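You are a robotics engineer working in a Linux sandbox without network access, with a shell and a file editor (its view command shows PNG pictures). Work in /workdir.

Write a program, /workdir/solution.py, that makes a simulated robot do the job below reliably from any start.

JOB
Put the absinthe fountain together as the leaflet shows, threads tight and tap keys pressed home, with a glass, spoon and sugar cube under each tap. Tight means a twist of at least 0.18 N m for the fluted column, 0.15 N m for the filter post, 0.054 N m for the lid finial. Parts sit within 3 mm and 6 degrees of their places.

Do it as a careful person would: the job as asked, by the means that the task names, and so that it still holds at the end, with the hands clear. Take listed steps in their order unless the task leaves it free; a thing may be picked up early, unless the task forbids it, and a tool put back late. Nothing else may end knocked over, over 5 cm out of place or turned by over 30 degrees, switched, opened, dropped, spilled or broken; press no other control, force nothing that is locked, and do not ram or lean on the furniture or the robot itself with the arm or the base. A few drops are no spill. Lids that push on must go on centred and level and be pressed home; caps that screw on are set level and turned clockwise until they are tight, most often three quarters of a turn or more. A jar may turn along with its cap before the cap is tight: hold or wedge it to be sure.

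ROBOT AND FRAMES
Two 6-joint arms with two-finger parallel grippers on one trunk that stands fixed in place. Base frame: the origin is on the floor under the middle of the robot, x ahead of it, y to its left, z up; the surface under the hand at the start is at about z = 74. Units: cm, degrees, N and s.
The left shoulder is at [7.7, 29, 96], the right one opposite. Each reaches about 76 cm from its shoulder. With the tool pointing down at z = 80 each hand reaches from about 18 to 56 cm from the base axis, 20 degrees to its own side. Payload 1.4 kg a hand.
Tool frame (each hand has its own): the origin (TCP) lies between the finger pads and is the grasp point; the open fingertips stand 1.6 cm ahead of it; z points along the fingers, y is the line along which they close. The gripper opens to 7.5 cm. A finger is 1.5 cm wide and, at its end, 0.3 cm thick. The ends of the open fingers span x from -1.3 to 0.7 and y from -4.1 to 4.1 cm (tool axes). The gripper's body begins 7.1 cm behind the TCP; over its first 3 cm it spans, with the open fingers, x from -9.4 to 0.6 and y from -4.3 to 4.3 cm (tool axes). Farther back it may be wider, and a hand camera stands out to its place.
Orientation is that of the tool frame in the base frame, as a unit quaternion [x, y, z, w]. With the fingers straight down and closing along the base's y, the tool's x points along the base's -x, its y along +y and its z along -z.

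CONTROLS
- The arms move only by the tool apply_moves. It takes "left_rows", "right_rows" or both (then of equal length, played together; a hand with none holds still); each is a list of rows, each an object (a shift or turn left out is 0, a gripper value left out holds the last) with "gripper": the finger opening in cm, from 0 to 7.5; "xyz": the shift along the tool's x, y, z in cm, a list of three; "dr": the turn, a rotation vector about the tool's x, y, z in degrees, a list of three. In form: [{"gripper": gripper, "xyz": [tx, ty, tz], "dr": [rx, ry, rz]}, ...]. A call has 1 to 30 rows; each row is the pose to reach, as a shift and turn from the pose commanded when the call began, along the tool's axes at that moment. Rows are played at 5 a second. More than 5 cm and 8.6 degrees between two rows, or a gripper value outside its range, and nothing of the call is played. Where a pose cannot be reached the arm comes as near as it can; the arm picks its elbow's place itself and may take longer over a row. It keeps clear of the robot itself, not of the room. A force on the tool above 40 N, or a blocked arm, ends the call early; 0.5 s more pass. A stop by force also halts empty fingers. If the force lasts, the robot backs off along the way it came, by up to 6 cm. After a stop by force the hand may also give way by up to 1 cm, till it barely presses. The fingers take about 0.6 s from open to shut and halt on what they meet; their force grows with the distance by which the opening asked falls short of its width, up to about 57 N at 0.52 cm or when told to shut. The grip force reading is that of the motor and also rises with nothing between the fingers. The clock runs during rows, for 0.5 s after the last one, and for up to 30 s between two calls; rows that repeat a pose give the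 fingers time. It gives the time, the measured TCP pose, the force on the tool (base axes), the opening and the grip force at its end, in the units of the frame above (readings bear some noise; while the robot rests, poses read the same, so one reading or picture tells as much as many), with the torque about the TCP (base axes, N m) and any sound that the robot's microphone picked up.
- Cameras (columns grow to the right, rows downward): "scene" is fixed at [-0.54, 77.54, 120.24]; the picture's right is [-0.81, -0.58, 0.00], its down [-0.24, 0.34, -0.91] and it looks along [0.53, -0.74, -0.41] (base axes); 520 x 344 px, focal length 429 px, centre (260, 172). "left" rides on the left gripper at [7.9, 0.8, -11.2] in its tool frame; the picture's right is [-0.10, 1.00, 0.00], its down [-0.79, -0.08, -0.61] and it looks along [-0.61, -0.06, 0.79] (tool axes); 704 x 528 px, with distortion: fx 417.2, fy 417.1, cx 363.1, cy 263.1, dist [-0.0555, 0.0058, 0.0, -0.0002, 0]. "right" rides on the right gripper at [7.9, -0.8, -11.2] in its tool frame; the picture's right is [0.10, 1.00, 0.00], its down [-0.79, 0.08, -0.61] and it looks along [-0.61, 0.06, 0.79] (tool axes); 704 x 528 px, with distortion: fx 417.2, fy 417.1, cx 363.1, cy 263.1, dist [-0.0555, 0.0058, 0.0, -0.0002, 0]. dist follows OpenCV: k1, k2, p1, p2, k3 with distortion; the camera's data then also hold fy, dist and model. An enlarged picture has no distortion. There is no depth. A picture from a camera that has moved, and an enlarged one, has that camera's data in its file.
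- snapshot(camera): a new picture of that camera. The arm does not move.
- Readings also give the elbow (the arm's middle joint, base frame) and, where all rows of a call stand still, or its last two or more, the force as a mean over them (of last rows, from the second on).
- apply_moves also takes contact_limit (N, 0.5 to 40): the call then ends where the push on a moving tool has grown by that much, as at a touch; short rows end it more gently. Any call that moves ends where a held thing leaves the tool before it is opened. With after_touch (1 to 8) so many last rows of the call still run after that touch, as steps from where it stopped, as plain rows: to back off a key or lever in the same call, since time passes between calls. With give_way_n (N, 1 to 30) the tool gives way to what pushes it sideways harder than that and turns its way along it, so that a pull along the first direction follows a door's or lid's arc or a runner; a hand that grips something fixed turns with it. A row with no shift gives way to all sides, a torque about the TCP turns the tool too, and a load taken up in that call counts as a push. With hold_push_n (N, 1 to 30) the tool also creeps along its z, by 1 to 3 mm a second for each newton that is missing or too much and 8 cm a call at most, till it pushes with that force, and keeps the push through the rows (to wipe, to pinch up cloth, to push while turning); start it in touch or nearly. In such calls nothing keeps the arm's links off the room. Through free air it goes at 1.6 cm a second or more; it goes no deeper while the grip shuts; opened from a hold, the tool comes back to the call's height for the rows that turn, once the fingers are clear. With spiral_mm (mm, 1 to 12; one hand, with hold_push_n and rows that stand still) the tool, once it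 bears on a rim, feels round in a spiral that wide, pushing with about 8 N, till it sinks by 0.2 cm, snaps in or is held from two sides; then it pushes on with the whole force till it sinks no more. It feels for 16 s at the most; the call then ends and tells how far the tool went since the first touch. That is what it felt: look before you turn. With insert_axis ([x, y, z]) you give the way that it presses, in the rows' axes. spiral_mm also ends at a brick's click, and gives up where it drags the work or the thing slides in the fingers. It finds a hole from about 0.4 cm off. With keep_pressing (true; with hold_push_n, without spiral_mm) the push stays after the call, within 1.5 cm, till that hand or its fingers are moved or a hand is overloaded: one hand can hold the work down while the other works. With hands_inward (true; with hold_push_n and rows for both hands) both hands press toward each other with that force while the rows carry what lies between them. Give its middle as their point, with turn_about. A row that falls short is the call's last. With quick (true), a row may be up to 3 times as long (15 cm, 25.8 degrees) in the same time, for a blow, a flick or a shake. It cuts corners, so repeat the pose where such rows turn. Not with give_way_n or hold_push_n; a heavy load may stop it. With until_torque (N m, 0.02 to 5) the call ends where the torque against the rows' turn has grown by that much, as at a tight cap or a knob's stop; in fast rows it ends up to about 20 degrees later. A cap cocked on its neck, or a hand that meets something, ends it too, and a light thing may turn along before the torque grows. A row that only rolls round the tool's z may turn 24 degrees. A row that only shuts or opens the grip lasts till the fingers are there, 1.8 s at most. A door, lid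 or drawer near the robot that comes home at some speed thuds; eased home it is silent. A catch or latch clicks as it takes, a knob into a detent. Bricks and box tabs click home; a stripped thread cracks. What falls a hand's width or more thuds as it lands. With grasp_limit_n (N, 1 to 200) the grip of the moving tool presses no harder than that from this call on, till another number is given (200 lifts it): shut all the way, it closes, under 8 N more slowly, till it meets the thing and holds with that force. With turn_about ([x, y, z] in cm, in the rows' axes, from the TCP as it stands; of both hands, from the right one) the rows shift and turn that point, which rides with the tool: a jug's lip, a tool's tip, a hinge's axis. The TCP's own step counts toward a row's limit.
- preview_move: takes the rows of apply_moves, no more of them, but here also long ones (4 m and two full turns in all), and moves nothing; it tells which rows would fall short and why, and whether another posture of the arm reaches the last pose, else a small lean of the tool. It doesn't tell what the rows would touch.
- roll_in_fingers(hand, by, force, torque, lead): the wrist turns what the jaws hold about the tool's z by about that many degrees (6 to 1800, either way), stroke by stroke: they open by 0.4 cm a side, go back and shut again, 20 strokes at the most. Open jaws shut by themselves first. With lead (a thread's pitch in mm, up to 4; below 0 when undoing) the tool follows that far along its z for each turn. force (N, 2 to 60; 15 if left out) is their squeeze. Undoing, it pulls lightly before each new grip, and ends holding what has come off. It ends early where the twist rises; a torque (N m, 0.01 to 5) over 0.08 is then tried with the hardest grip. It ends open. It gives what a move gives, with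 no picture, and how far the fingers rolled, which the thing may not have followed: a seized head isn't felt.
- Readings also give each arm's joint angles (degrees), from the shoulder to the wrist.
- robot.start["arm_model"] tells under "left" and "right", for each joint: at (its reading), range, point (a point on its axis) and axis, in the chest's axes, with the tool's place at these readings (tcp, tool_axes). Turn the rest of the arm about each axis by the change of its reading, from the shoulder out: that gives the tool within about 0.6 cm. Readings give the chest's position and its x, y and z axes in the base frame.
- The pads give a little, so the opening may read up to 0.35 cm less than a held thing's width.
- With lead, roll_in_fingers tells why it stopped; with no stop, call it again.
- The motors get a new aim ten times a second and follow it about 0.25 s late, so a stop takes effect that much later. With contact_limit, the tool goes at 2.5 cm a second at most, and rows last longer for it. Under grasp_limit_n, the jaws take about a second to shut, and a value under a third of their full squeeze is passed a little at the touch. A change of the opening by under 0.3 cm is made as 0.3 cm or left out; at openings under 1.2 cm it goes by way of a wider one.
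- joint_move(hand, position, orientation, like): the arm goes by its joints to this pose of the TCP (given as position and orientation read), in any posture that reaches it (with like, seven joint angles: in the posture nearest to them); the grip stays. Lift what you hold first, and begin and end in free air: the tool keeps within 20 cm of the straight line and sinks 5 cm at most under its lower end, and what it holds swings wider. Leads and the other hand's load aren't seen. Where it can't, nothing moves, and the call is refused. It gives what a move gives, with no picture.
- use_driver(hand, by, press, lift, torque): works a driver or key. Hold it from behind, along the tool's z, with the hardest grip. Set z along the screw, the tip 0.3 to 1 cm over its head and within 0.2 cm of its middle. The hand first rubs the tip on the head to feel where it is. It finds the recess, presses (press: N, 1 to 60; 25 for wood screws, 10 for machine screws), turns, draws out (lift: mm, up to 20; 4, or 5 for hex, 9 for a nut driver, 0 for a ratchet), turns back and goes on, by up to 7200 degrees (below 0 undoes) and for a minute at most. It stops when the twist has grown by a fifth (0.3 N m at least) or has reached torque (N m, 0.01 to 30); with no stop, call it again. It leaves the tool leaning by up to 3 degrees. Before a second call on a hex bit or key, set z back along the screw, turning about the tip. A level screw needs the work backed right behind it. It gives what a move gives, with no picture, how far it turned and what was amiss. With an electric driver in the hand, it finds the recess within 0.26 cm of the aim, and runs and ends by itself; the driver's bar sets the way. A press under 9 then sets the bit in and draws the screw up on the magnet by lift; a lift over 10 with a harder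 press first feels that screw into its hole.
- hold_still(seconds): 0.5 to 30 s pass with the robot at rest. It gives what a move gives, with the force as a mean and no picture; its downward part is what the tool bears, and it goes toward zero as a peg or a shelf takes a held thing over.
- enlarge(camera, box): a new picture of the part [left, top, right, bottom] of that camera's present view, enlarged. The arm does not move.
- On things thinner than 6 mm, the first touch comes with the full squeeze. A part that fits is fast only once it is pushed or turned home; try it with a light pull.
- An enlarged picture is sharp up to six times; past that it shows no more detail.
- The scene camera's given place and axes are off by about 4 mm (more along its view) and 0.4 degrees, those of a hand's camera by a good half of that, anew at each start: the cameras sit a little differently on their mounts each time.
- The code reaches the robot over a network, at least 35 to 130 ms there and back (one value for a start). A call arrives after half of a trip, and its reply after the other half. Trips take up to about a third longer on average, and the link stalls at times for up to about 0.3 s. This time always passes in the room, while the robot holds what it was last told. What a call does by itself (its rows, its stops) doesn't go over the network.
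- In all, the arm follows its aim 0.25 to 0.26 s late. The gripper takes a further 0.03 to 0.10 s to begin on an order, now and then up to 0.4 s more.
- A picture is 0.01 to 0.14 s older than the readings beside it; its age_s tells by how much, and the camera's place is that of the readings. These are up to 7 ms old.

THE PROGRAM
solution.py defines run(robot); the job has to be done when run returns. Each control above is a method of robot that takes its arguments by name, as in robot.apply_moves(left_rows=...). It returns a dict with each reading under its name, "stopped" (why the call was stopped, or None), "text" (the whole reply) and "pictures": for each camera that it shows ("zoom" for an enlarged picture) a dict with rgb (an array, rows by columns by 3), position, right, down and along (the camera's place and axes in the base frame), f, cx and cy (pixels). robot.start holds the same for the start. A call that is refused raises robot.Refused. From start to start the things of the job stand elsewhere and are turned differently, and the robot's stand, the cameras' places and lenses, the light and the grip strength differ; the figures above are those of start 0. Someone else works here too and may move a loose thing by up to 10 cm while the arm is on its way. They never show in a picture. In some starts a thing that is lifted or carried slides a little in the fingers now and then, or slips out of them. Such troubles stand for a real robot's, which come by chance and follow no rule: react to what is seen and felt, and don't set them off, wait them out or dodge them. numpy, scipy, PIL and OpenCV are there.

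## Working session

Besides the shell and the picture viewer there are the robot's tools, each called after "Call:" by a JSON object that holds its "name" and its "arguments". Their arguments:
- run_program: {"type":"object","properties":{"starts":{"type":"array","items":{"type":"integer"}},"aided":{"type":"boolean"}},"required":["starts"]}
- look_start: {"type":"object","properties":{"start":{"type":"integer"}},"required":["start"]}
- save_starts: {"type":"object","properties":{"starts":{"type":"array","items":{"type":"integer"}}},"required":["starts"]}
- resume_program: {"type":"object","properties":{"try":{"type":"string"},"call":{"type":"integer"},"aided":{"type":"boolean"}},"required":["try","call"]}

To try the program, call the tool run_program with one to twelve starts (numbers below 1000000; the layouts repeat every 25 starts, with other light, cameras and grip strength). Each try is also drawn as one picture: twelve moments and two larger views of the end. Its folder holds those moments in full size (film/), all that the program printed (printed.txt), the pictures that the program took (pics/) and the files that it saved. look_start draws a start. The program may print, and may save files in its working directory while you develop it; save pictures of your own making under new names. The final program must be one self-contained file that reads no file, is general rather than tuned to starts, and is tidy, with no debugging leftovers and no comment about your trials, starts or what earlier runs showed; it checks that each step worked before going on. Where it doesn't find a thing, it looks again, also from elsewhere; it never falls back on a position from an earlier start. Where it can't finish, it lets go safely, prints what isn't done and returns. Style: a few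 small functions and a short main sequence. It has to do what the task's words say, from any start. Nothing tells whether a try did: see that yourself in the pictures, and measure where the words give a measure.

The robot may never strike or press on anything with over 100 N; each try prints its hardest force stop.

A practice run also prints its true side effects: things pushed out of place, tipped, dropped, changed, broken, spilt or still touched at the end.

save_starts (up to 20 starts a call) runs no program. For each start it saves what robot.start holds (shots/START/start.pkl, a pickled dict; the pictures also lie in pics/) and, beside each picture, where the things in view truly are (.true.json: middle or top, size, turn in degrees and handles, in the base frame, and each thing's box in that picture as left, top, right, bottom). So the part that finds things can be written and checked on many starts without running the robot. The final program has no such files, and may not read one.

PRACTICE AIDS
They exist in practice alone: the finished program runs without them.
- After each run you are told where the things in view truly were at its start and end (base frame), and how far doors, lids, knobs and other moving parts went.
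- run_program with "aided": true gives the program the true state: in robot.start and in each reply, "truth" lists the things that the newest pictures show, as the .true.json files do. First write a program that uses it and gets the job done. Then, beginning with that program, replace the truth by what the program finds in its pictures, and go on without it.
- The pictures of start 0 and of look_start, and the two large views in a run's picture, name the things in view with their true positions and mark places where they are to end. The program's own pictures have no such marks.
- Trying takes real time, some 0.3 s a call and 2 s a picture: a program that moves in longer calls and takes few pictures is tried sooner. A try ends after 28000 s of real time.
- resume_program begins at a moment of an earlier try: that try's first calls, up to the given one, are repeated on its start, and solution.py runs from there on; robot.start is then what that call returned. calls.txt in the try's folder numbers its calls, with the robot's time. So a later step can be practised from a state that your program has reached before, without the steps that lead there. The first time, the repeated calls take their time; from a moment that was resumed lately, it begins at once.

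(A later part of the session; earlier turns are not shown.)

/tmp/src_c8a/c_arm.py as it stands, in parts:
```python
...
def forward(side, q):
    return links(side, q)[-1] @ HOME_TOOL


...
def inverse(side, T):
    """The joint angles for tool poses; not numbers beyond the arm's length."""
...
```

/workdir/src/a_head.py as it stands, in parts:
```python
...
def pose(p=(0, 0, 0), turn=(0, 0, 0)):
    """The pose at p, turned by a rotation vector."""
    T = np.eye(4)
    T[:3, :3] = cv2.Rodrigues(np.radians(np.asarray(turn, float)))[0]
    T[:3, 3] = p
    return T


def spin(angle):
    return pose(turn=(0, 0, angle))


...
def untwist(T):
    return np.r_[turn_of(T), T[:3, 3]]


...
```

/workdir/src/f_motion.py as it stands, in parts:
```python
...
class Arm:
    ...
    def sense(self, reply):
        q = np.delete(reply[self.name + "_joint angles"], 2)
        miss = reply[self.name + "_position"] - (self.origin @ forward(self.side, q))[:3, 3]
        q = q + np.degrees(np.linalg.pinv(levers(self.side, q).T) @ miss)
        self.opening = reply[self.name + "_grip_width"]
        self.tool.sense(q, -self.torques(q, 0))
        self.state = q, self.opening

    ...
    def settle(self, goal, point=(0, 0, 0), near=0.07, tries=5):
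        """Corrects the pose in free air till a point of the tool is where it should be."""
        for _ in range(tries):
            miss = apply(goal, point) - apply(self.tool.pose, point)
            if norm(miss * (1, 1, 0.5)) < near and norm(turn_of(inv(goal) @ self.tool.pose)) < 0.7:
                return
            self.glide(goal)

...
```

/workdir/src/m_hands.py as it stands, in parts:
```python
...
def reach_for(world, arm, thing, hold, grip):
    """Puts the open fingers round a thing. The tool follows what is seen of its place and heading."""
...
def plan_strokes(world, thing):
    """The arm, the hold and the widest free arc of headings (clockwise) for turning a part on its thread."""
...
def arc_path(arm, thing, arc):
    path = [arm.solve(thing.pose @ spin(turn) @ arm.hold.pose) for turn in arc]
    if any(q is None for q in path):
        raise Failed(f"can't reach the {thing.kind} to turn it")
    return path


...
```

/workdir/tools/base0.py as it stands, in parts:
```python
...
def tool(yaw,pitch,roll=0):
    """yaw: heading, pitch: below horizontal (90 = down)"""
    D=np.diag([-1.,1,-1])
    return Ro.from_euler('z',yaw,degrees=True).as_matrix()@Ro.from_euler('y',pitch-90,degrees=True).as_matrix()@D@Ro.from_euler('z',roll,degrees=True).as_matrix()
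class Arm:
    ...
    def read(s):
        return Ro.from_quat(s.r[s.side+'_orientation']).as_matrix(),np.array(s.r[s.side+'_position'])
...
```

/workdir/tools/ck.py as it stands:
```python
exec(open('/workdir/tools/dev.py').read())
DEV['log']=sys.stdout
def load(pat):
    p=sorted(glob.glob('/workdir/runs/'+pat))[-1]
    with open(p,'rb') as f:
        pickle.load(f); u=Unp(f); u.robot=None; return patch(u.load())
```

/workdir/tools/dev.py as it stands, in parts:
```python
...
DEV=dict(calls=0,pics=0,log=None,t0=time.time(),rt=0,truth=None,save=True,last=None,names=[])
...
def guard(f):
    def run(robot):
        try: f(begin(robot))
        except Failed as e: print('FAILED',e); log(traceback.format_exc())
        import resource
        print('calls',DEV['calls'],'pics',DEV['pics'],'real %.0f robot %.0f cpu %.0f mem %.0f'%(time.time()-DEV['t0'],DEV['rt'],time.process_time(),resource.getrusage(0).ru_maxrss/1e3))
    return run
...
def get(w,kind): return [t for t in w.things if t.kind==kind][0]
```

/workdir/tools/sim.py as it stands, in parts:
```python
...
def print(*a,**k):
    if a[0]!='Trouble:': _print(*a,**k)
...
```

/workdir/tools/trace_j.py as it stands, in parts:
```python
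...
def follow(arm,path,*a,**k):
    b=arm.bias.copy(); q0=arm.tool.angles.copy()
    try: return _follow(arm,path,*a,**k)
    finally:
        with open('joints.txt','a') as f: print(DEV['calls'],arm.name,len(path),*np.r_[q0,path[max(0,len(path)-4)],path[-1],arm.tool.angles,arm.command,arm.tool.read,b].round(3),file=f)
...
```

Call:
{"name": "run_program", "arguments": {"starts": [0], "aided": true}}

```text
start 0: the program ran to its end; ended at 43 s after 23 calls; force stops 0; side effects: none; picture: runs/039_start0/film.png
truly, at the start (base frame, cm): marble plinth middle [54.0, 7.0, 76.5], turned -90.0 degrees; bell foot middle [43.0, 9.7, 75.1], turned 174.0 degrees; green knop middle [65.6, 1.1, 74.8], turned 30.0 degrees; tap crosspiece middle [33.5, 8.0, 75.5], turned 76.0 degrees; rubber gasket middle [42.3, -1.2, 75.6], turned -101.0 degrees; fountain bowl middle [69.8, 25.1, 78.5], turned 88.0 degrees; domed lid middle [48.4, 39.9, 76.2], turned 90.0 degrees; pewter saucer middle [37.9, -9.8, 74.7], turned 92.0 degrees; absinthe glass middle [61.0, -21.5, 79.2], turned 178.0 degrees; slotted spoon middle [34.7, -26.3, 75.6], turned -86.0 degrees; sugar cube middle [44.7, 15.4, 74.7], turned 108.0 degrees; pewter saucer middle [70.6, -23.9, 74.7], turned -114.0 degrees; absinthe glass middle [68.4, -6.5, 79.2], turned 103.0 degrees; slotted spoon middle [40.1, -25.9, 75.6], turned -86.0 degrees; sugar cube middle [66.1, 11.7, 74.7], turned -121.0 degrees; fluted column middle [37.0, 41.2, 84.6], turned -90.0 degrees
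truly, at the end (base frame, cm): marble plinth middle [54.0, 7.0, 76.5], turned -90.0 degrees; bell foot middle [43.0, 9.7, 75.1], turned 174.0 degrees; green knop middle [65.6, 1.1, 74.8], turned 30.0 degrees; tap crosspiece middle [33.5, 8.0, 75.5], turned 76.0 degrees; rubber gasket middle [42.3, -1.2, 75.6], turned -101.0 degrees; fountain bowl middle [69.8, 25.1, 78.5], turned 88.0 degrees; domed lid middle [48.4, 39.9, 76.2], turned 90.0 degrees; pewter saucer middle [37.9, -9.8, 74.7], turned 92.0 degrees; absinthe glass middle [61.0, -21.5, 79.2], turned 178.0 degrees; slotted spoon middle [34.7, -26.3, 75.6], turned -86.0 degrees; sugar cube middle [44.7, 15.4, 74.7], turned 108.0 degrees; pewter saucer middle [70.6, -23.9, 74.7], turned -114.0 degrees; absinthe glass middle [68.4, -6.5, 79.2], turned 103.0 degrees; slotted spoon middle [40.1, -25.9, 75.6], turned -86.0 degrees; sugar cube middle [66.1, 11.7, 74.7], turned -121.0 degrees; fluted column middle [37.0, 41.2, 84.6], turned -90.0 degrees
free cmd-read [ 0.17  0.35  0.16 -0.27  0.19  0.09]
push cmd-read [0.04 5.84 0.7  1.85 0.46 0.11] [ 44.55 -33.89  75.48]
c0 [ -7.27  34.94 138.83 -27.84  85.47  -5.09] stop [  4.13  32.27 125.49  -5.   123.5   50.1 ] [-5.7, -2.8, 13.6]
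still read [  4.19  32.28 125.44  -5.07 123.51  49.99] F [-2.2, -0.6, 12.9] None
null read [  4.19  32.3  125.44  -5.08 123.51  50.  ] F [-2.9, 0.1, 11.8] None
up read [  3.92  26.35 123.21  12.69 121.68  50.2 ] F [-0.3, 0.3, -1.3] None
real cmd at stop ~ [  4.23  35.94 127.21  -0.72 121.77  50.55] minus stop [ 0.1   3.67  1.72  4.29 -1.72  0.44]
jm read [  3.93  22.26 122.99   8.1  123.29  50.  ] F [-7.0, -0.6, 0.6] None
time_s: 20.2
left_position: [30.13, 14.05, 101.2]
left_orientation: [-0.001, 0.995, -0.052, 0.087]
left_ft_force: [1.5, -0.9, 2.2]
left_torque: [-0.04, -0.02, 0.02]
left_grip_width: 0.0
left_grasp_force: 41.6
left_joint angles: [29.0, 1.6, 0.0, 95.1, 71.7, 89.7, 29.3]
left_elbow: [8.39, 28.7, 122.39 dt 0.8000000000000007 cmd-read [ 0.19 -0.25 -0.21 -0.14  0.2   0.1 ]
far cmd-read [ 0.29 -0.06 -0.74  0.74 -0.13  0.07]
back cmd-read [-0.28  0.4  -0.45  0.03 -0.23 -0.19]
free cmd-read [ 0.07  0.39  0.17 -0.44  0.12  0.2 ]
push cmd-read [0.14 5.66 0.61 2.54 0.84 0.03] [ 44.65 -33.88  75.46]
c0 [ -7.18  34.97 138.86 -27.88  85.55  -4.97] stop [  4.51  32.44 125.7   -6.01 124.29  50.  ] [-0.7, 0.5, 10.7]
still read [  4.6   32.43 125.71  -6.   124.39  50.1 ] F [-1.3, 0.6, 11.9] None
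null read [  4.6   32.43 125.71  -6.   124.39  50.1 ] F [-2.3, 0.3, 12.8] None
up read [  4.19  26.38 123.59  11.8  122.21  50.1 ] F [-0.6, 0.3, -2.1] None
real cmd at stop ~ [  4.53  36.04 127.54  -1.61 122.32  50.49] minus stop [ 0.03  3.61  1.85  4.39 -1.97  0.48]
jm read [  4.5   22.49 123.01   7.51 124.2   50.  ] F [-5.0, -2.3, 1.0] None
time_s: 37.3
left_position: [30.12, 14.07, 101.19]
left_orientation: [-0.001, 0.995, -0.052, 0.087]
left_ft_force: [1.7, -2.0, 0.8]
left_torque: [-0.04, 0.0, -0.02]
left_grip_width: 0.0
left_grasp_force: 41.5
left_joint angles: [29.0, 1.5, 0.0, 95.1, 71.7, 89.7, 29.3]
left_elbow: [8.39, 28.7, 122.39 dt 0.7999999999999972 cmd-read [ 0.   -0.39  0.06 -0.54  0.09  0.  ]
far cmd-read [-0.19 -0.36 -0.27  0.31 -0.54 -0.39]
back cmd-read [-0.21  0.47 -0.35 -0.26 -0.46 -0.15]
```

```bash
cd /workdir; cat > solution.py <<'E'
exec(open('/workdir/tools/dev.py').read())
def f(w):
    thing=get(w,'column'); r=w.robot
    arm,hold,arc=plan_strokes(w,thing); n=arm.name
    def rd(tag,rep):
        arm.sense(rep); print(tag,'read',arm.tool.read,'F',rep[n+'_ft_force'],rep[n+'_torque'],rep['stopped'])
    def F(q): return forward(arm.side,q)
    def resync():
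        G=arm.origin@F(arm.command)
        rep=r.joint_move(hand=n,position=list(G[:3,3]),orientation=list(Rotation.from_matrix(G[:3,:3]).as_quat()),like=list(DEV['last'][n+'_joint angles']))
        arm.sense(rep); print('resync cmd-read',arm.command-arm.tool.read)
    resync()
    reach_for(w,arm,thing,hold,spin(arc[len(arc)//2])@hold.pose)
    for push in (10,1):
        resync()
        arm.settle(thing.pose@spin(arc[len(arc)//2])@hold.pose)
        path=arc_path(arm,thing,arc[len(arc)//2:])
        arm.follow(path[:1],push,0,True,grasp_limit_n=40)
        c0=arm.command.copy(); print('c0',c0,'read',arm.tool.read)
        cmds=[]; pl=Arm.play
        def play(a,commands,*x,**k): cmds.extend(commands); return pl(a,commands,*x,**k)
        Arm.play=play
        try: arm.follow(path[1:],push,until_torque=.12)
        except Resisted as e: print(e)
        Arm.play=pl
        print('rows'); print(np.array(cmds[:5]))
        qs=arm.tool.read.copy(); print('stop',qs,DEV['last'][n+'_ft_force'],DEV['last'][n+'_torque'])
        rd('still',r.hold_still(seconds=1))
        rd('open',r.apply_moves(**{n+'_rows':[{'gripper':5.5}]*5}))
        up=(arm.origin@F(qs))[:3,:3].T@UP
        rd('up',r.apply_moves(**{n+'_rows':[{'xyz':list(up*k)} for k in (1,2,2,2)]}))
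        real=inverse(arm.side,F(arm.tool.read)@pose(-up*2))
        print('real cmd at stop ~',real,'minus stop',real-qs,'twist',untwist(inv(F(qs))@F(real)))
        arm.command=arm.tool.read.copy()
        resync()
run=guard(f)
E
```

```text
(no output)
```

Call:
{"name": "resume_program", "arguments": {"try": "037_start0", "call": 209, "aided": true}}

```text
start 0: the program ran to its end; ended at 474 s after 29 calls; force stops 0; side effects: none; picture: runs/040_start0/film.png
truly, at the start (base frame, cm): marble plinth middle [54.0, 7.0, 76.5], turned -90.0 degrees; bell foot middle [43.0, 9.7, 75.1], turned 174.0 degrees; green knop middle [65.6, 1.1, 74.8], turned 30.0 degrees; tap crosspiece middle [33.5, 8.0, 75.5], turned 76.0 degrees; rubber gasket middle [42.3, -1.2, 75.6], turned -101.0 degrees; fountain bowl middle [69.8, 25.1, 78.5], turned 88.0 degrees; domed lid middle [48.4, 39.9, 76.2], turned 90.0 degrees; pewter saucer middle [37.9, -9.8, 74.7], turned 92.0 degrees; absinthe glass middle [61.0, -21.5, 79.2], turned 178.0 degrees; slotted spoon middle [34.7, -26.3, 75.6], turned -86.0 degrees; sugar cube middle [44.7, 15.4, 74.7], turned 108.0 degrees; pewter saucer middle [70.6, -23.9, 74.7], turned -114.0 degrees; absinthe glass middle [68.4, -6.5, 79.2], turned 103.0 degrees; slotted spoon middle [40.1, -25.9, 75.6], turned -86.0 degrees; sugar cube middle [66.1, 11.7, 74.7], turned -121.0 degrees; fluted column middle [37.0, 41.2, 84.6], turned -90.0 degrees
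truly, at the end (base frame, cm): marble plinth middle [54.0, 7.0, 76.5], turned -90.0 degrees; bell foot middle [54.0, 7.0, 76.7], turned 169.0 degrees; green knop middle [65.6, 1.1, 74.8], turned 30.0 degrees; tap crosspiece middle [33.5, 8.0, 75.5], turned 76.0 degrees; rubber gasket middle [42.3, -1.2, 75.6], turned -101.0 degrees; fountain bowl middle [69.8, 25.1, 78.5], turned 88.0 degrees; domed lid middle [48.4, 39.9, 76.2], turned 90.0 degrees; pewter saucer middle [37.9, -9.8, 74.7], turned 92.0 degrees; absinthe glass middle [61.0, -21.5, 79.2], turned 178.0 degrees; slotted spoon middle [34.7, -26.3, 75.6], turned -86.0 degrees; sugar cube middle [44.7, 15.4, 74.7], turned 108.0 degrees; pewter saucer middle [70.6, -23.9, 74.7], turned -114.0 degrees; absinthe glass middle [68.4, -6.5, 79.2], turned 103.0 degrees; slotted spoon middle [40.1, -25.9, 75.6], turned -86.0 degrees; sugar cube middle [66.1, 11.7, 74.7], turned -121.0 degrees; fluted column middle [54.0, 7.0, 86.6], turned -146.0 degrees
resumed 037_start0/ck_columndone_209.pkl
resync cmd-read [-0.01 -0.3  -0.02  0.24 -0.13 -0.47]
resync cmd-read [ 0.14  0.29 -0.23 -0.39  0.13  0.36]
c0 [ 23.87  31.27 104.07   8.41  83.31  -0.2 ] read [ 23.88  27.96 101.28   1.5   82.81  -0.6 ]
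stopped in row 2 (left hand): the torque grew by the amount asked; the commanded pose is now the measured one
rows
[[ 22.49  31.82 102.97   9.48  78.29  -5.76]
 [ 21.2   32.64 101.72  10.88  73.6  -11.05]
 [ 19.98  33.59  99.87  12.98  69.07 -16.53]
 [ 18.85  34.85  97.39  15.83  64.78 -22.27]
 [ 17.82  36.45  94.26  19.49  60.77 -28.33]]
stop [ 23.48  27.97 100.56   1.95  81.1   -1.8 ] [3.7, -0.8, 1.8] [-0.06, 0.26, -0.16]
still read [ 23.49  27.98 100.6    1.9   81.1   -1.8 ] F [3.4, -0.9, 1.3] [0.08, 0.18, -0.07] None
open read [ 23.54  28.02 100.83   1.92  81.69  -1.6 ] F [2.5, 0.1, 1.1] [0.06, 0.02, -0.06] None
up read [23.52 26.85 99.06  5.49 81.69 -1.6 ] F [0.9, 0.2, -2.1] [-0.04, -0.04, -0.05] None
real cmd at stop ~ [ 23.51  28.56 101.41   1.42  81.68  -1.6 ] minus stop [ 0.03  0.59  0.85 -0.52  0.58  0.2 ] twist [-0.53  0.93 -0.31  0.94  0.15  0.35]
resync cmd-read [-0.03 -0.07 -0.04 -0.01  0.07  0.01]
resync cmd-read [ 0.06 -0.02 -0.09 -0.06  0.09  0.  ]
c0 [ 23.94  28.   101.35   2.35  83.22  -0.61] read [ 23.83  27.89 101.11   1.71  82.79  -0.5 ]
stopped in row 2 (left hand): the torque grew by the amount asked; the commanded pose is now the measured one
rows
[[ 22.49  28.77 100.69   3.19  77.66  -5.8 ]
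 [ 21.21  29.42  99.46   4.79  72.55 -11.09]
 [ 19.99  30.38  97.64   7.18  67.6  -16.57]
 [ 18.85  31.64  95.21  10.39  62.88 -22.3 ]
 [ 17.82  33.25  92.12  14.49  58.44 -28.37]]
stop [ 23.5   27.99 101.02   1.61  81.6   -1.4 ] [1.5, 0.3, -0.7] [-0.02, 0.18, -0.16]
still read [ 23.49  28.   101.02   1.61  81.5   -1.4 ] F [0.8, 0.5, 0.9] [0.02, 0.07, -0.07] None
open read [ 23.54  27.98 101.26   1.35  82.01  -1.  ] F [1.1, -0.2, 0.2] [0.0, -0.03, -0.08] None
up read [23.57 26.64 99.55  4.85 82.1  -0.9 ] F [0.0, 0.8, -1.5] [-0.04, -0.05, -0.02] None
real cmd at stop ~ [ 23.57  28.41 101.84   0.8   82.11  -0.9 ] minus stop [ 0.07  0.42  0.83 -0.82  0.51  0.5 ] twist [-0.45  0.44 -0.52  0.67  0.08  0.3 ]
resync cmd-read [-0.01 -0.08  0.32 -0.09  0.09  0.1 ]
calls 238 pics 3 real 27 robot 26 cpu 2 mem 133
```

```bash
cd /workdir; export OMP_NUM_THREADS=1 OPENBLAS_NUM_THREADS=1
python3 - <<'E'
exec(open('/workdir/tools/ck.py').read())
for run in ('037_start0','037_start3'):
  for p in sorted(glob.glob('/workdir/runs/%s/ck_*'%run),key=lambda p:int(p.split('_')[-1][:-4]))[::3]:
    w=load(p[14:]); print(p[25:].ljust(24),*['%s %s'%(a.name[0],(a.command-a.tool.read).round(1)) for a in w.arms])
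E
```

```text
ck_stock_76.pkl          l [-0.2  0.3 -0.2  0.2 -0.2 -0.5] r [-0.2 -0.1 -0.1  0.3 -0.2 -0.2]
ck_columndone_209.pkl    l [-0.  -0.5  0.4  0.2 -0.4 -0.8] r [-0.2 -0.  -0.2  0.7 -0.3 -0.6]
ck_crosspiece_327.pkl    l [-0.5  1.6 -2.1  1.9 -0.4 -0.5] r [ 0.2 -0.2  0.   0.2 -0.2  0.4]
ck_post_422.pkl          l [-0.1 -0.9  0.7  1.4 -0.2  1.3] r [ 0.1 -0.1  0.2  0.3 -0.1  0. ]
ck_lid_582.pkl           l [ 0.1 -0.7  0.5 -0.3 -0.3 -0.1] r [ 0.2  0.6 -0.5  0.3 -0.5  0.2]
ck_finialdone_753.pkl    l [-0.3  0.2  0.3 -0.1 -0.9 -0.9] r [ 0.  -1.5  1.  -1.3  0.2 -0.5]
ck_key_859.pkl           l [ 0.3 -0.5  0.5 -0.9  0.1  0.1] r [-0.2 -1.1  0.8 -1.3 -0.6  0.2]
ck_saucer_939.pkl        l [ 0.1  1.2 -0.9  0.3 -0.8 -0.7] r [-0.  -0.8 -0.1 -0.8  0.5 -0.1]
ck_spoon_1037.pkl        l [-0.2  0.6  0.2 -1.1 -1.2 -0.4] r [ 0.2 -1.6  0.6 -1.4  0.8  0.3]
ck_sugar_1191.pkl        l [-0.1 -0.1  0.3 -0.4 -0.7  0.4] r [-0.  -0.5  0.2 -1.2 -0.2 -0.3]
ck_stock_66.pkl          l [ 0.2  0.4 -0.2  0.2  0.3 -0.2] r [-0.2  0.2 -0.2  0.4  0.2 -0.1]
ck_columndone_212.pkl    l [-0.   0.4 -0.1 -0.3 -0.4 -0.2] r [ 0.2 -0.3  0.1  0.6  0.5  0.5]
ck_gasket_343.pkl        l [-0.3 -0.2  0.4 -0.7 -0.6 -0.5] r [ 0.  -0.5  0.4  0.1  0.4  0.2]
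ck_post_423.pkl          l [ 0.1  0.1  0.1 -0.1 -0.1  0. ] r [ 0.3  0.3 -0.2 -0.1  0.3  0.3]
ck_finial_594.pkl        l [-0.3 -0.4  0.3 -0.1 -0.8 -0.3] r [-0.1  0.5 -0.5  0.6 -0.  -0.2]
ck_keydone_700.pkl       l [-0.2 -0.   0.2 -0.4 -0.8 -0.3] r [ 0.1 -0.2 -0.3 -2.3  0.1 -1.1]
ck_saucer_830.pkl        l [-0.  -0.5 -0.7  0.4  0.  -0.4] r [-0.1  0.2  0.  -0.  -1.3 -1.4]
ck_glass_943.pkl         l [ 0.2 -0.2  0.3 -0.6 -0.5  0.2] r [-0.3  0.2 -0.4 -1.2 -1.  -0.1]
ck_spoon_1049.pkl        l [ 0.   0.4 -0.6  0.7 -0.6 -0.6] r [-0.1 -0.8  0.2 -1.2 -0.3 -0.3]
ck_end_1124.pkl          l [-0.5 -0.6  0.8 -0.3 -0.5 -0.1] r [-0.7 -0.5  1.5 -1.9 -1.7 -1. ]
```

```bash
cd /workdir; free -m; for r in 9 5 0 3; do echo == $r; grep -nE "plan_strokes|stroke |off (finial|post|column)|see .* crosspiece" runs/037_start$r/log.txt | awk -F: '{print $2 $3}' | sed -E 's/^\[[0-9]+\] stroke Tz ([-0-9.]+) h ([-0-9.]+)[0-9]/\1:\2/' | grep -v see | paste -sd'|' | sed 's/|\[[0-9]*\] plan/\nplan/g'; done
```

```text
               total        used        free      shared  buff/cache   available
Mem:            3984         346        3511          13         367        3638
Swap:              0           0           0
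== 9
[135] plan_strokes left pitch 42 arc [312 174]|0:0.51|0:0.46|0:0.41|0:0.33|0:0.29|0:0.24|0:0.21|0:0.16|0:0.11|0:0.08|1:0.05|1:0.06|[192] off column [ 0.    0.08  0.    0.02 -0.01  0.06]
plan_strokes left pitch 44 arc [288 198]|0:0.69|0:0.66|0:0.63|0:0.60|0:0.55|0:0.52|0:0.49|0:0.46|0:0.43|0:0.40|0:0.36|0:0.33|0:0.31|0:0.28|0:0.25|0:0.21|0:0.18|0:0.15|0:0.12|0:0.09|0:0.06|0:0.03|0:0.00|1:0.00|1:-0.02|[553] off post [ 0.1   0.03  0.   -0.01  0.01 -0.02]
plan_strokes left pitch 18 arc [300 180]|0:0.28|0:0.25|0:0.22|0:0.17|0:0.14|0:0.10|0:0.07|0:0.04|0:0.01|1:0.00|0:-0.02|1:-0.02|0:0.00|1:0.00|0:-0.01|1:-0.01|1:0.00|[699] off finial [-0.1  -0.26 -0.   -0.   -0.01  0.  ]
== 5
[130] plan_strokes left pitch 42 arc [300 162]|0:0.48|0:0.44|0:0.39|0:0.36|0:0.32|0:0.27|0:0.20|0:0.15|0:0.11|0:0.07|1:0.04|1:0.02|[189] off column [-0.09 -0.03  0.    0.01 -0.01  0.03]
plan_strokes left pitch 46 arc [294 168]|0:0.70|0:0.65|0:0.61|0:0.57|0:0.52|0:0.48|0:0.43|0:0.39|0:0.35|0:0.32|0:0.27|0:0.23|0:0.19|0:0.15|0:0.10|0:0.06|0:0.02|1:0.01|1:0.00|[473] off post [-0.19 -0.12 -0.    0.   -0.02  0.  ]
plan_strokes left pitch 22 arc [294 168]|0:0.28|0:0.24|0:0.21|0:0.16|0:0.12|0:0.09|0:0.06|0:0.02|0:0.00|0:0.00|1:0.00|0:-0.02|0:-0.02|1:-0.02|0:0.00|1:0.00|1:0.00|[611] off finial [-0.16 -0.08  0.    0.01  0.01  0.01]
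== 0
[151] plan_strokes left pitch 44 arc [312 174]|0:0.52|0:0.48|0:0.43|0:0.36|0:0.31|0:0.26|0:0.22|0:0.18|0:0.13|0:0.11|1:0.08|1:0.06|[208] off column [-0.08  0.14 -0.   -0.01 -0.02  0.06]
plan_strokes left pitch 46 arc [294 192]|0:0.68|0:0.64|0:0.61|0:0.59|0:0.56|0:0.52|0:0.49|0:0.45|0:0.42|0:0.43|0:0.39|0:0.36|0:0.32|0:0.29|0:0.25|0:0.21|0:0.17|0:0.14|0:0.11|0:0.07|0:0.04|1:0.03|1:0.04|[552] off post [-0.24 -0.01  0.   -0.01 -0.03  0.04]
plan_strokes right pitch 8 arc [   0 -102]|0:0.29|0:0.26|0:0.23|0:0.20|0:0.17|0:0.14|0:0.12|0:0.09|0:0.06|0:0.03|0:0.00|0:0.00|0:0.00|1:0.00|1:0.01|[752] off finial [-0.02 -0.08  0.    0.02 -0.    0.01]
== 3
[153] plan_strokes right pitch 44 arc [   6 -132]|0:0.54|0:0.49|0:0.44|0:0.35|0:0.31|0:0.26|0:0.19|0:0.14|0:0.09|0:0.03|1:0.00|1:0.03|[211] off column [-0.15  0.06 -0.    0.01 -0.05  0.03]
plan_strokes right pitch 48 arc [348 246]|0:0.71|0:0.68|0:0.64|0:0.62|0:0.58|0:0.55|0:0.52|0:0.49|0:0.45|0:0.42|0:0.38|0:0.35|0:0.32|0:0.29|0:0.25|0:0.22|0:0.18|0:0.14|0:0.14|0:0.10|0:0.07|1:0.05|1:0.04|[520] off post [ 0.04 -0.19 -0.    0.02 -0.    0.04]
plan_strokes right pitch 22 arc [360 234]|0:0.28|0:0.24|0:0.21|0:0.18|0:0.15|0:0.11|0:0.07|0:0.03|0:0.00|1:0.01|1:0.00|[648] off finial [-0.2  -0.02  0.    0.01 -0.    0.  ]
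```

```bash
cd /workdir; cat tmp/cy.py; export OMP_NUM_THREADS=1 OPENBLAS_NUM_THREADS=1; for r in 9 5 0 3; do echo == $r; python3 tmp/cy.py 037_start$r | tail -22 | cut -c1-150 | paste -sd'|'; done
```

```text
exec(open('/workdir/tools/lib.py').read())
for run in sys.argv[1:]:
  out=[]
  for f in sorted(glob.glob(f'runs/{run}/ov/*.pkl')):
    d=pickle.load(open(f,'rb')); k,T,sc,oth,arms=d['fits'][-1]; al=oth+[(k,T)]
    X=[T for k,T in al if k=='crosspiece'][0]; P=[T for k,T in al if k=='plinth'][0]; R=inv(P)@X
    if norm(R[:2,3])>.5 or abs(R[2,3]-16.2)>.3: continue
    p=Picture(dict(rgb=cv2.imdecode(d['jpg'],1),f=d['f'],cx=d['centre'][0]+.5,cy=d['centre'][1]+.5,dist=d['warp']),None)
    fit=Fit(p,SHAPES['crosspiece'],X,np.diag(np.square([.2,.2,3,.05,.05,.05])),[(SHAPES[k],T) for k,T in al if k!='crosspiece'])
    if fit.score>.4 and fit.weight[2,2]>1: out.append('%s:%.1f'%(f[-8:-4],wrap(heading((inv(P)@fit.pose)[:3,0]),180)))
  print(run,' '.join(out))
== 9
037_start9 0296:3.5 0297:3.5 0313:4.3 0314:3.4 0315:3.6 0321:4.2 0322:3.4 0328:5.3 0329:3.1 0345:3.4 0346:3.3 0353:3.3 0360:3.4 0433:6.9 0441:7.0 0446
== 5
037_start5 0247:1.4 0248:1.0 0262:0.4 0263:0.7 0264:1.1 0270:0.2 0271:0.9 0277:1.1 0278:0.8 0296:1.4 0297:0.8 0298:1.0 0304:1.1 0305:0.7 0309:1.1 0310
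== 0
037_start0 0325:1.5 0342:0.7 0343:1.4 0344:1.4 0349:1.0 0350:1.4 0356:0.9 0357:1.4 0365:1.5 0366:1.4 0380:0.5 0381:1.5 0382:1.5 0387:0.8 0388:0.8 0440
== 3
037_start3 0310:1.0 0311:1.5 0327:1.5 0328:1.1 0329:1.1 0334:1.4 0335:1.1 0341:2.2 0342:1.0 0347:1.1 0358:1.3 0359:1.0 0360:1.0 0362:2.6 0363:1.0 0369
```

```bash
cd /workdir; export OMP_NUM_THREADS=1 OPENBLAS_NUM_THREADS=1; for r in 9 5 0 3; do python3 tmp/cy.py 037_start$r | tr ' ' '\n' | awk -F: 'NR==1{print} NR>1{b=int($1/25); s[b]=s[b]" "$2} END{for(i=0;i<60;i++) if(i in s) printf "%d:%s |", i*25, s[i]; print ""}'; done; grep -n "" runs/037_start9/log.txt | sed -n '/plan_strokes left pitch 18/,/off finial/p' | grep -E "stroke|TEXT" | cut -c1-110 | tail -18
```

```text
037_start9
275: 3.5 3.5 |300: 4.3 3.4 3.6 4.2 3.4 |325: 5.3 3.1 3.4 3.3 |350: 3.3 3.4 |425: 6.9 7.0 6.9 |450: 3.8 3.0 |475: 3.4 2.8 |500: 3.2 |525: 2.8 1.1 |750: 6.4 8.1 7.9 |775: 7.6 6.6 -3.7 -4.4 |900: 4.1 |925: -3.8 -3.8 0.9 |950: -3.3 -4.5 |
037_start5
225: 1.4 1.0 |250: 0.4 0.7 1.1 0.2 0.9 |275: 1.1 0.8 1.4 0.8 1.0 |300: 1.1 0.7 1.1 1.6 |350: 0.9 3.0 |375: 3.3 -0.5 |400: 1.8 1.4 |425: 1.8 1.9 |450: 1.5 0.4 |475: 0.2 0.2 |650: -3.7 |675: -3.9 -3.7 -3.7 -5.0 |700: -7.6 -3.8 -6.9 -7.6 -3.8 |750: -0.6 |775: -2.7 -2.2 -1.5 |800: 1.2 -4.7 -1.1 -0.2 -4.8 |
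037_start0
325: 1.5 0.7 1.4 1.4 1.0 |350: 1.4 0.9 1.4 1.5 1.4 |375: 0.5 1.5 1.5 0.8 0.8 |425: 1.7 3.4 |450: 1.0 2.3 |475: 2.7 2.4 |500: 2.5 2.5 |525: 2.7 2.0 1.7 |750: -0.8 |775: 3.8 0.4 |800: 1.8 2.7 0.7 |825: -0.5 -2.9 -1.6 -1.6 -2.8 -0.9 |850: 1.4 -0.3 -0.2 -0.1 -0.1 -0.2 |1025: -0.8 |1050: -0.6 |1075: -0.5 |1100: 1.8 |
037_start3
300: 1.0 1.5 |325: 1.5 1.1 1.1 1.4 1.1 2.2 1.0 1.1 |350: 1.3 1.0 1.0 2.6 1.0 1.6 -2.5 |375: 0.3 |400: 4.4 1.1 4.2 1.3 |425: 1.3 0.3 |450: 0.6 0.2 |475: 0.2 0.2 0.4 |500: 0.1 1.2 |650: -0.0 0.7 1.0 0.9 |675: -0.9 0.8 -0.9 0.6 -2.0 0.4 0.5 |750: 1.6 1.3 1.9 1.3 |775: 3.7 1.8 2.4 1.7 4.2 1.9 1.7 |950: 1.6 |975: 1.3 1.3 |1000: 1.1 |1025: 3.1 1.2 1.1 |1050: 1.1 |1100: -0.3 2.2 2.9 0.8 |
707:[649] stroke Tz 0 h 0.140
708:[652] stroke Tz 0 h 0.107
713:[657] stroke Tz 0 h 0.077
714:[660] stroke Tz 0 h 0.044
715:[663] stroke Tz 0 h 0.010
720:[667] TEXT stopped in row 10 (left hand): the torque grew by the amount asked; the commanded pose is now t
721:[668] stroke Tz 1 h 0.001
724:[672] stroke Tz 0 h -0.023
725:[674] TEXT stopped in row 10 (left hand): the torque grew by the amount asked; the commanded pose is now t
726:[675] stroke Tz 1 h -0.023
731:[680] stroke Tz 0 h 0.002
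732:[682] TEXT stopped in row 13 (left hand): the torque grew by the amount asked; the commanded pose is now t
733:[683] stroke Tz 1 h 0.000
736:[687] stroke Tz 0 h -0.013
737:[689] TEXT stopped in row 8 (left hand): the torque grew by the amount asked; the commanded pose is now th
738:[690] stroke Tz 1 h -0.013
743:[694] TEXT stopped in row 5 (left hand): the torque grew by the amount asked; the commanded pose is now th
744:[695] stroke Tz 1 h 0.000
```

```bash
cd /workdir; sed -n '/CHECKPOINT finialdone/,/MISHAP/p' runs/037_start9/log.txt | grep -E "see|align|lower|feel|next_move|MISHAP" | cut -c1-120 | tail -60
```

```text
[700] next_move key left grab pitch 60 merit -4.1 to [36.72 13.25 75.01]
[704]   see left key 0.41 n=145 shift [0.13 0.05 0.09] turn 1.5
[705]   see right key 0.34 n=101 shift [0.09 0.05 0.08] turn 0.3
[707]   see left key 0.40 n=145 shift [-0.03  0.07  0.04] turn 0.4
[720] MISHAP the key may have rolled ['attempt', 'mount', 'mount', 'carry', 'deliver']
```

```bash
cd /workdir; for r in 0 3 5 9 1 7; do echo == $r; awk '/ pick|weight/{k=$3; on=1; s=""} on&&/see/{s=s" "substr($3,1,1)":"substr($4,1,3) $5} on&&/ align /{print k, s; on=0}' runs/037_start$r/log.txt | sed 's/0\././g' | cut -c1-200; done | head -90
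```

```text
== 0
foot  r:pli.77 r:foo.55 l:pli.49 l:foo.43 s:pli.68 s:foo.49 r:pli.77 r:foo.53 l:pli.54 l:foo.54 r:pli.77 r:foo.52 l:pli.54 l:foo.53
column  l:pli.00 l:col.81 r:pli.63 r:col.62 s:pli.62 s:col.58 l:pli.00 l:col.80 r:pli.72 r:col.61 l:pli.00 l:col.81 r:pli.62 r:col.64
knop  r:col.68 r:kno.60 l:col.57 l:kno.59 s:col.46 s:kno.40 r:col.67 r:kno.56 l:col.60 l:kno.63
crosspiece  l:col.69 l:cro.69 r:col.59 r:cro.76 s:col.45 s:cro.44 l:col.76 l:cro.63 r:col.63 r:cro.57 l:col.75 l:cro.61 r:col.61 r:cro.50 l:col.75 l:cro.61 r:col.60 r:cro.61
gasket  l:col.74 l:gas.78 r:col.51 r:gas.79 s:col.45 s:gas.77 l:col.72 l:gas.77 r:col.60 r:gas.81 l:col.81 l:gas.79 r:col.52 r:gas.79
bowl  l:col.32 l:bow.64 r:col.62 r:bow.52 s:col.41 s:bow.49 l:col.38 l:bow.63 r:col.41 r:bow.55
post  l:col.00 l:pos.64 r:col.53 r:pos.58 s:col.22 s:pos.53 l:col.00 l:pos.67 r:col.48 r:pos.57
lid  l:bow.81 l:lid.42 r:bow.79 r:lid.43 s:bow.70 s:lid.43 l:bow.78 l:lid.39 r:bow.81 r:lid.41
finial  r:lid.44 r:fin.73 l:lid.49 l:fin.61 s:lid.39 s:fin.54 r:lid.31 r:fin.73 l:lid.50 l:fin.62
key  l:cro.38 l:key.70 r:cro.27 r:key.25 s:cro.43 s:key.61 l:cro.38 l:key.66 r:cro.26 r:key.28
key  l:cro.41 l:key.70 r:cro.30 r:key.65 s:cro.31 s:key.61 l:cro.41 l:key.69 r:cro.31 r:key.65 l:cro.42 l:key.69 r:cro.33 r:key.66 l:cro.45 l:key.68 r:cro.34 r:key.64
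saucer  l:pli.68 l:sau.65 r:pli.69 r:sau.52 s:pli.52 s:sau.46 l:pli.67 l:sau.61 r:pli.69 r:sau.52 l:pli.69 l:sau.60 r:pli.70 r:sau.52
saucer  r:pli.73 r:sau.71 l:pli.76 l:sau.60 s:pli.47 s:sau.43 r:pli.74 r:sau.67 l:pli.78 l:sau.55
glass  l:sau.29 l:gla.65 s:sau.59 s:gla.50 l:sau.54 l:gla.63 l:sau.49 l:gla.64
glass  r:sau.58 r:gla.64 s:sau.56 s:gla.56 r:sau.52 r:gla.62 r:sau.53 r:gla.63
spoon  r:gla.00 r:spo.77 l:gla.80 l:spo.74 s:gla.58 s:spo.58 r:gla.00 r:spo.81 l:gla.77 l:spo.73
spoon  l:gla.54 l:spo.80 s:gla.75 s:spo.70 l:gla.57 l:spo.77 l:gla.56 l:spo.78
spoon  r:gla.69 r:spo.78 l:gla.81 l:spo.66 s:gla.65 s:spo.72 r:gla.00 r:spo.80 l:gla.82 l:spo.67 r:gla.00 r:spo.81 l:gla.81 l:spo.67 r:gla.00 r:spo.81 l:gla.82 l:spo.68
sugar  l:spo.71 l:sug.74 r:spo.72 r:sug.68 s:spo.69 s:sug.46 l:spo.67 l:sug.70 r:spo.73 r:sug.59 l:spo.68 l:sug.71 r:spo.72 r:sug.59
sugar  r:spo.74 r:sug.73 l:spo.75 l:sug.57 s:spo.74 s:sug.00 r:spo.75 r:sug.67 l:spo.75 l:sug.60
== 3
foot  r:pli.72 r:foo.54 s:pli.62 s:foo.47 r:pli.73 r:foo.51
column  r:pli.00 r:col.81 s:pli.63 s:col.54 r:pli.00 r:col.79 r:pli.00 r:col.80
knop  r:col.75 r:kno.62 l:col.52 l:kno.46 s:col.55 s:kno.47 r:col.73 r:kno.59 l:col.56 l:kno.51 r:col.76 r:kno.59 l:col.49 l:kno.55 r:col.73 r:kno.58 l:col.50 l:kno.55 r:col.74 r:kno.57 l:col.47 l:kno
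crosspiece  l:col.70 l:cro.67 r:col.56 r:cro.57 s:col.56 s:cro.48 l:col.74 l:cro.63 r:col.64 r:cro.54 l:col.71 l:cro.62 r:col.64 r:cro.56 l:col.77 l:cro.62 r:col.56 r:cro.56 l:col.77 l:cro.63 r:col.49
gasket  r:col.69 r:gas.76 l:col.56 l:gas.79 s:col.68 s:gas.74 r:col.68 r:gas.74 l:col.54 l:gas.79
bowl  l:col.00 l:bow.40 r:col.44 r:bow.50 s:col.45 s:bow.45 l:col.00 l:bow.36 r:col.30 r:bow.47
post  l:col.71 l:pos.63 r:col.45 r:pos.54 s:col.00 s:pos.38 l:col.00 l:pos.66 r:col.52 r:pos.50
lid  l:bow.73 l:lid.43 r:bow.68 r:lid.41 s:bow.64 s:lid.38 l:bow.74 l:lid.41 r:bow.72 r:lid.35
finial  l:lid.53 l:fin.78 r:lid.52 r:fin.58 s:lid.34 s:fin.45 l:lid.45 l:fin.75 r:lid.63 r:fin.56 l:lid.46 l:fin.76 r:lid.63 r:fin.57
key  l:cro.48 l:key.69 r:cro.41 r:key.28 s:cro.47 s:key.49 l:cro.49 l:key.68 r:cro.38 r:key.24
key  r:cro.47 r:key.69 l:cro.42 l:key.25 s:cro.43 s:key.45 r:cro.47 r:key.71 l:cro.41 l:key.22
saucer  l:pli.69 l:sau.65 r:pli.60 r:sau.36 s:pli.59 s:sau.41 l:pli.58 l:sau.62 r:pli.57 r:sau.49 l:pli.58 l:sau.62 r:pli.60 r:sau.49
saucer  r:pli.66 r:sau.66 l:pli.64 l:sau.58 s:pli.50 s:sau.47 r:pli.66 r:sau.63 l:pli.63 l:sau.55
glass  r:sau.34 r:gla.59 l:sau.67 l:gla.66 s:sau.55 s:gla.47 r:sau.53 r:gla.48 l:sau.72 l:gla.63 r:sau.59 r:gla.55 l:sau.64 l:gla.63
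glass  r:sau.42 r:gla.61 l:sau.52 l:gla.41 s:sau.48 s:gla.35 r:sau.46 r:gla.61 l:sau.50 l:gla.40 r:sau.47 r:gla.62 l:sau.52 l:gla.45
spoon  r:gla.42 r:spo.53 l:gla.78 l:spo.69 s:gla.69 s:spo.47 r:gla.00 r:spo.59 l:gla.73 l:spo.65
spoon  r:gla.68 r:spo.69 l:gla.80 l:spo.73 s:gla.67 s:spo.66 r:gla.52 r:spo.71 l:gla.81 l:spo.70 r:gla.56 r:spo.70 l:gla.82 l:spo.69
spoon  r:gla.00 r:spo.74 l:gla.70 l:spo.64 s:gla.76 s:spo.59 r:gla.00 r:spo.72 l:gla.67 l:spo.66
sugar  r:spo.63 r:sug.74 l:spo.73 l:sug.63 s:spo.68 s:sug.43 r:spo.00 r:sug.79 l:spo.72 l:sug.58 r:spo.00 r:sug.78 l:spo.74 l:sug.60
sugar  r:spo.65 r:sug.72 l:spo.65 l:sug.59 s:spo.56 s:sug.61 r:spo.69 r:sug.63 l:spo.67 l:sug.54 r:spo.68 r:sug.71 l:spo.66 l:sug.55
== 5
foot  l:pli.75 l:foo.57 r:pli.60 r:foo.59 s:pli.58 s:foo.73 l:pli.72 l:foo.54 r:pli.69 r:foo.62 l:pli.75 l:foo.55 r:pli.70 r:foo.56
column  l:pli.00 l:col.85 r:pli.59 r:col.63 s:pli.55 s:col.00 l:pli.00 l:col.86 r:pli.64 r:col.62 l:pli.00 l:col.86 r:pli.58 r:col.64 l:pli.00 l:col.87 r:pli.60 r:col.64
knop  l:col.80 l:kno.68 r:col.59 r:kno.61 s:col.70 s:kno.42 l:col.81 l:kno.67 r:col.56 r:kno.52
crosspiece  l:col.77 l:cro.70 r:col.48 r:cro.65 s:col.60 s:cro.43 l:col.78 l:cro.69 r:col.54 r:cro.56
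gasket  l:col.75 l:gas.80 r:col.57 r:gas.80 s:col.63 s:gas.69 l:col.74 l:gas.80 r:col.52 r:gas.82
bowl  l:col.00 l:bow.44 r:col.53 r:bow.55 s:col.72 s:bow.51 l:col.00 l:bow.41 r:col.36 r:bow.56 l:col.00 l:bow.40 r:col.49 r:bow.52
post  l:col.67 l:pos.64 r:col.56 r:pos.60 s:col.42 s:pos.51 l:col.00 l:pos.64 r:col.36 r:pos.60
lid  l:bow.79 l:lid.46 r:bow.31 r:lid.38 s:bow.71 s:lid.38 l:bow.75 l:lid.45 r:bow.34 r:lid.40
finial  l:lid.54 l:fin.79 r:lid.67 r:fin.58 s:lid.42 s:fin.51 l:lid.57 l:fin.79 r:lid.66 r:fin.56
key  l:cro.51 l:key.72 r:cro.26 r:key.32 s:cro.20 s:key.25 l:cro.46 l:key.71 r:cro.27 r:key.30 l:cro.47 l:key.71 r:cro.26 r:key.28 l:cro.45 l:key.72 r:cro.25 r:key.26
key  r:cro.49 r:key.77 l:cro.33 l:key.22 s:cro.42 s:key.72 r:cro.50 r:key.77 l:cro.33 l:key.15 r:cro.44 r:key.76 l:cro.33 l:key.22
saucer  l:pli.68 l:sau.66 s:pli.60 s:sau.47 l:pli.73 l:sau.64
saucer  r:pli.64 r:sau.68 l:pli.77 l:sau.60 s:pli.50 s:sau.42 r:pli.61 r:sau.63 l:pli.73 l:sau.58 r:pli.60 r:sau.63 l:pli.75 l:sau.55
glass  r:sau.50 r:gla.60 l:sau.65 l:gla.54 s:sau.59 s:gla.36 r:sau.61 r:gla.60 l:sau.63 l:gla.40 r:sau.58 r:gla.59 l:sau.61 l:gla.45 r:sau.59 r:gla.58 l:sau.61 l:gla.48
glass  r:sau.52 r:gla.64 l:sau.64 l:gla.47 s:sau.53 s:gla.34 r:sau.56 r:gla.64 l:sau.62 l:gla.50 r:sau.60 r:gla.63 l:sau.64 l:gla.45
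spoon  r:gla.00 r:spo.65 l:gla.16 l:spo.70 s:gla.13 s:spo.72 r:sau.53 r:gla.18 l:sau.52 l:gla.10
== 9
foot  l:pli.71 l:foo.53 r:pli.64 r:foo.64 s:pli.53 s:foo.50 l:pli.71 l:foo.57 r:pli.72 r:foo.62
column  l:pli.00 l:col.86 r:pli.63 r:col.66 s:pli.51 s:col.59 l:pli.00 l:col.84 r:pli.65 r:col.67
knop  l:col.71 l:kno.68 r:col.54 r:kno.60 s:col.65 s:kno.37 l:col.66 l:kno.64 r:col.62 r:kno.60
crosspiece  r:col.76 r:cro.70 l:col.66 l:cro.68 s:col.61 s:cro.38 r:col.74 r:cro.65 l:col.49 l:cro.65 r:col.78 r:cro.67 l:col.65 l:cro.75 r:col.75 r:cro.64 l:col.59 l:cro.62
gasket  r:col.66 r:gas.81 l:col.63 l:gas.80 s:col.65 s:gas.74 r:col.71 r:gas.66 l:col.57 l:gas.68
bowl  l:col.00 l:bow.74 r:col.55 r:bow.52 s:col.73 s:bow.54 l:col.00 l:bow.56 r:col.43 r:bow.60 l:col.00 l:bow.58 r:col.44 r:bow.63
post  l:col.00 l:pos.70 r:col.59 r:pos.58 s:col.37 s:pos.44 l:col.00 l:pos.71 r:col.27 r:pos.62 l:col.00 l:pos.70 r:col.55 r:pos.58
lid  l:bow.80 l:lid.46 r:bow.80 r:lid.43 s:bow.68 s:lid.37 l:bow.78 l:lid.44 r:bow.79 r:lid.44
finial  r:lid.52 r:fin.77 l:lid.57 l:fin.57 s:lid.35 s:fin.35 r:lid.51 r:fin.75 l:lid.59 l:fin.60 r:lid.52 r:fin.75 l:lid.61 l:fin.61
key  l:cro.44 l:key.74 r:cro.23 r:key.36 s:cro.19 s:key.21 l:cro.45 l:key.77 r:cro.25 r:key.29 l:cro.43 l:key.76 r:cro.26 r:key.21 l:cro.46 l:key.77 r:cro.25 r:key.23
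key  l:cro.41 l:key.74 r:cro.26 r:key.26 s:cro.18 s:key.20 l:cro.37 l:key.74 r:cro.26 r:key.35 l:cro.36 l:key.74 r:cro.27 r:key.36
== 1
foot  r:pli.82 r:foo.53 l:pli.60 l:foo.62 s:pli.66 s:foo.58 r:pli.83 r:foo.53 l:pli.63 l:foo.57
column  r:pli.00 r:col.86 s:pli.62 s:col.54 r:pli.00 r:col.84 r:pli.00 r:col.84
knop  r:col.78 r:kno.69 l:col.56 l:kno.31 s:col.65 s:kno.62 r:col.79 r:kno.68 l:col.62 l:kno.31 r:col.81 r:kno.68 l:col.58 l:kno.38
== 7
foot  l:pli.70 l:foo.55 r:pli.65 r:foo.62 s:pli.60 s:foo.53 l:pli.69 l:foo.54 r:pli.71 r:foo.60
column  l:pli.00 l:col.80 r:pli.60 r:col.67 s:pli.58 s:col.57 l:pli.00 l:col.80 r:pli.62 r:col.65
knop  l:col.79 l:kno.67 r:col.62 r:kno.57 s:col.62 s:kno.53 l:col.79 l:kno.63 r:col.60 r:kno.56
```

```bash
cd /workdir; for r in 9 3 5; do grep -E "see .* key" runs/037_start$r/log.txt | awk '{print $1 $3 $5}' | paste -sd' ' | cut -c1-1500; echo; done; cat tools/mont.py
```

```text
[53]left0.76 [55]left0.72 [704]left0.41 [705]right0.34 [707]left0.40 [739]left0.73 [741]left0.71 [744]left0.75 [747]left0.73 [754]left0.75 [757]left0.74 [758]right0.36 [759]scene0.21 [763]left0.77 [764]right0.29 [770]left0.76 [771]right0.21 [777]left0.77 [778]right0.23 [784]left0.16 [785]right0.15 [791]left0.25 [793]left0.35 [806]right0.18 [809]left0.33 [812]right0.23 [815]left0.18 [856]left0.21 [858]left0.29 [861]right0.24 [864]left0.18 [903]left0.76 [905]left0.74 [909]left0.74 [910]right0.79 [913]left0.76 [920]left0.77 [923]left0.74 [924]right0.26 [925]scene0.20 [931]left0.74 [932]right0.35 [936]left0.74 [937]right0.36 [943]left0.15 [944]right0.08 [950]left0.26 [952]left0.28 [964]left0.45 [966]left0.21 [969]left0.54 [970]right0.24 [972]left0.44 [981]left0.00 [982]right0.00 [999]left0.41 [1001]left0.00

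[56]left0.36 [58]left0.44 [62]right0.73 [65]left0.73 [653]left0.65 [654]right0.53 [657]left0.64 [664]left0.73 [667]left0.69 [668]right0.28 [669]scene0.49 [673]left0.68 [674]right0.24 [680]left0.74 [681]right0.21 [688]right0.68 [689]left0.59 [692]right0.68 [698]right0.72 [699]left0.55 [705]left0.75 [706]right0.63 [708]left0.78 [742]right0.64 [744]right0.67 [748]right0.64 [750]right0.62 [757]right0.39 [760]right0.69 [761]left0.25 [762]scene0.45 [768]right0.71 [769]left0.22 [775]right0.60 [776]left0.28 [783]left0.74 [784]right0.54 [787]left0.74 [793]left0.73 [794]right0.53

[617]left0.62 [618]right0.48 [620]left0.62 [650]right0.76 [653]left0.74 [656]left0.70 [657]right0.64 [661]left0.70 [666]left0.74 [669]left0.72 [670]right0.32 [671]scene0.25 [676]left0.71 [677]right0.30 [683]left0.71 [684]right0.28 [686]left0.72 [687]right0.26 [697]left0.75 [698]right0.27 [705]right0.43 [706]left0.66 [709]right0.42 [715]right0.78 [716]left0.44 [720]right0.58 [723]right0.60 [755]right0.72 [759]left0.75 [763]right0.72 [765]right0.72 [770]right0.78 [773]right0.77 [774]left0.22 [775]scene0.72 [781]right0.77 [782]left0.15 [788]right0.76 [789]left0.22 [797]right0.71 [798]left0.25 [805]left0.54 [806]right0.24 [809]left0.53 [817]left0.64 [818]right0.26

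import sys, cv2, numpy as np
# usage: mont.py out cols scale files...
out, cols, sc = sys.argv[1], int(sys.argv[2]), float(sys.argv[3])
ims=[]
for f in sys.argv[4:]:
    im=cv2.imread(f)
    im=cv2.resize(im,None,fx=sc,fy=sc,interpolation=cv2.INTER_CUBIC if sc>1 else cv2.INTER_AREA)
    cv2.putText(im,f.split('/')[-1][:-4],(3,12),0,0.4,(0,255,255),1)
    ims.append(im)
h=max(i.shape[0] for i in ims); w=max(i.shape[1] for i in ims)
rows=(len(ims)+cols-1)//cols
M=np.zeros((rows*h,cols*w,3),np.uint8)
for k,i in enumerate(ims):
    M[k//cols*h:k//cols*h+i.shape[0],k%cols*w:k%cols*w+i.shape[1]]=i
cv2.imwrite(out,M)
```

```bash
cd /workdir; python3 tools/mont.py tmp/m.png 4 0.5 runs/037_start9/ov/{0757,0758,0759}.jpg runs/037_start3/ov/{0667,0668,0669,0760,0761}.jpg runs/037_start5/ov/{0669,0670,0773,0774}.jpg
```

```text
(no output)
```

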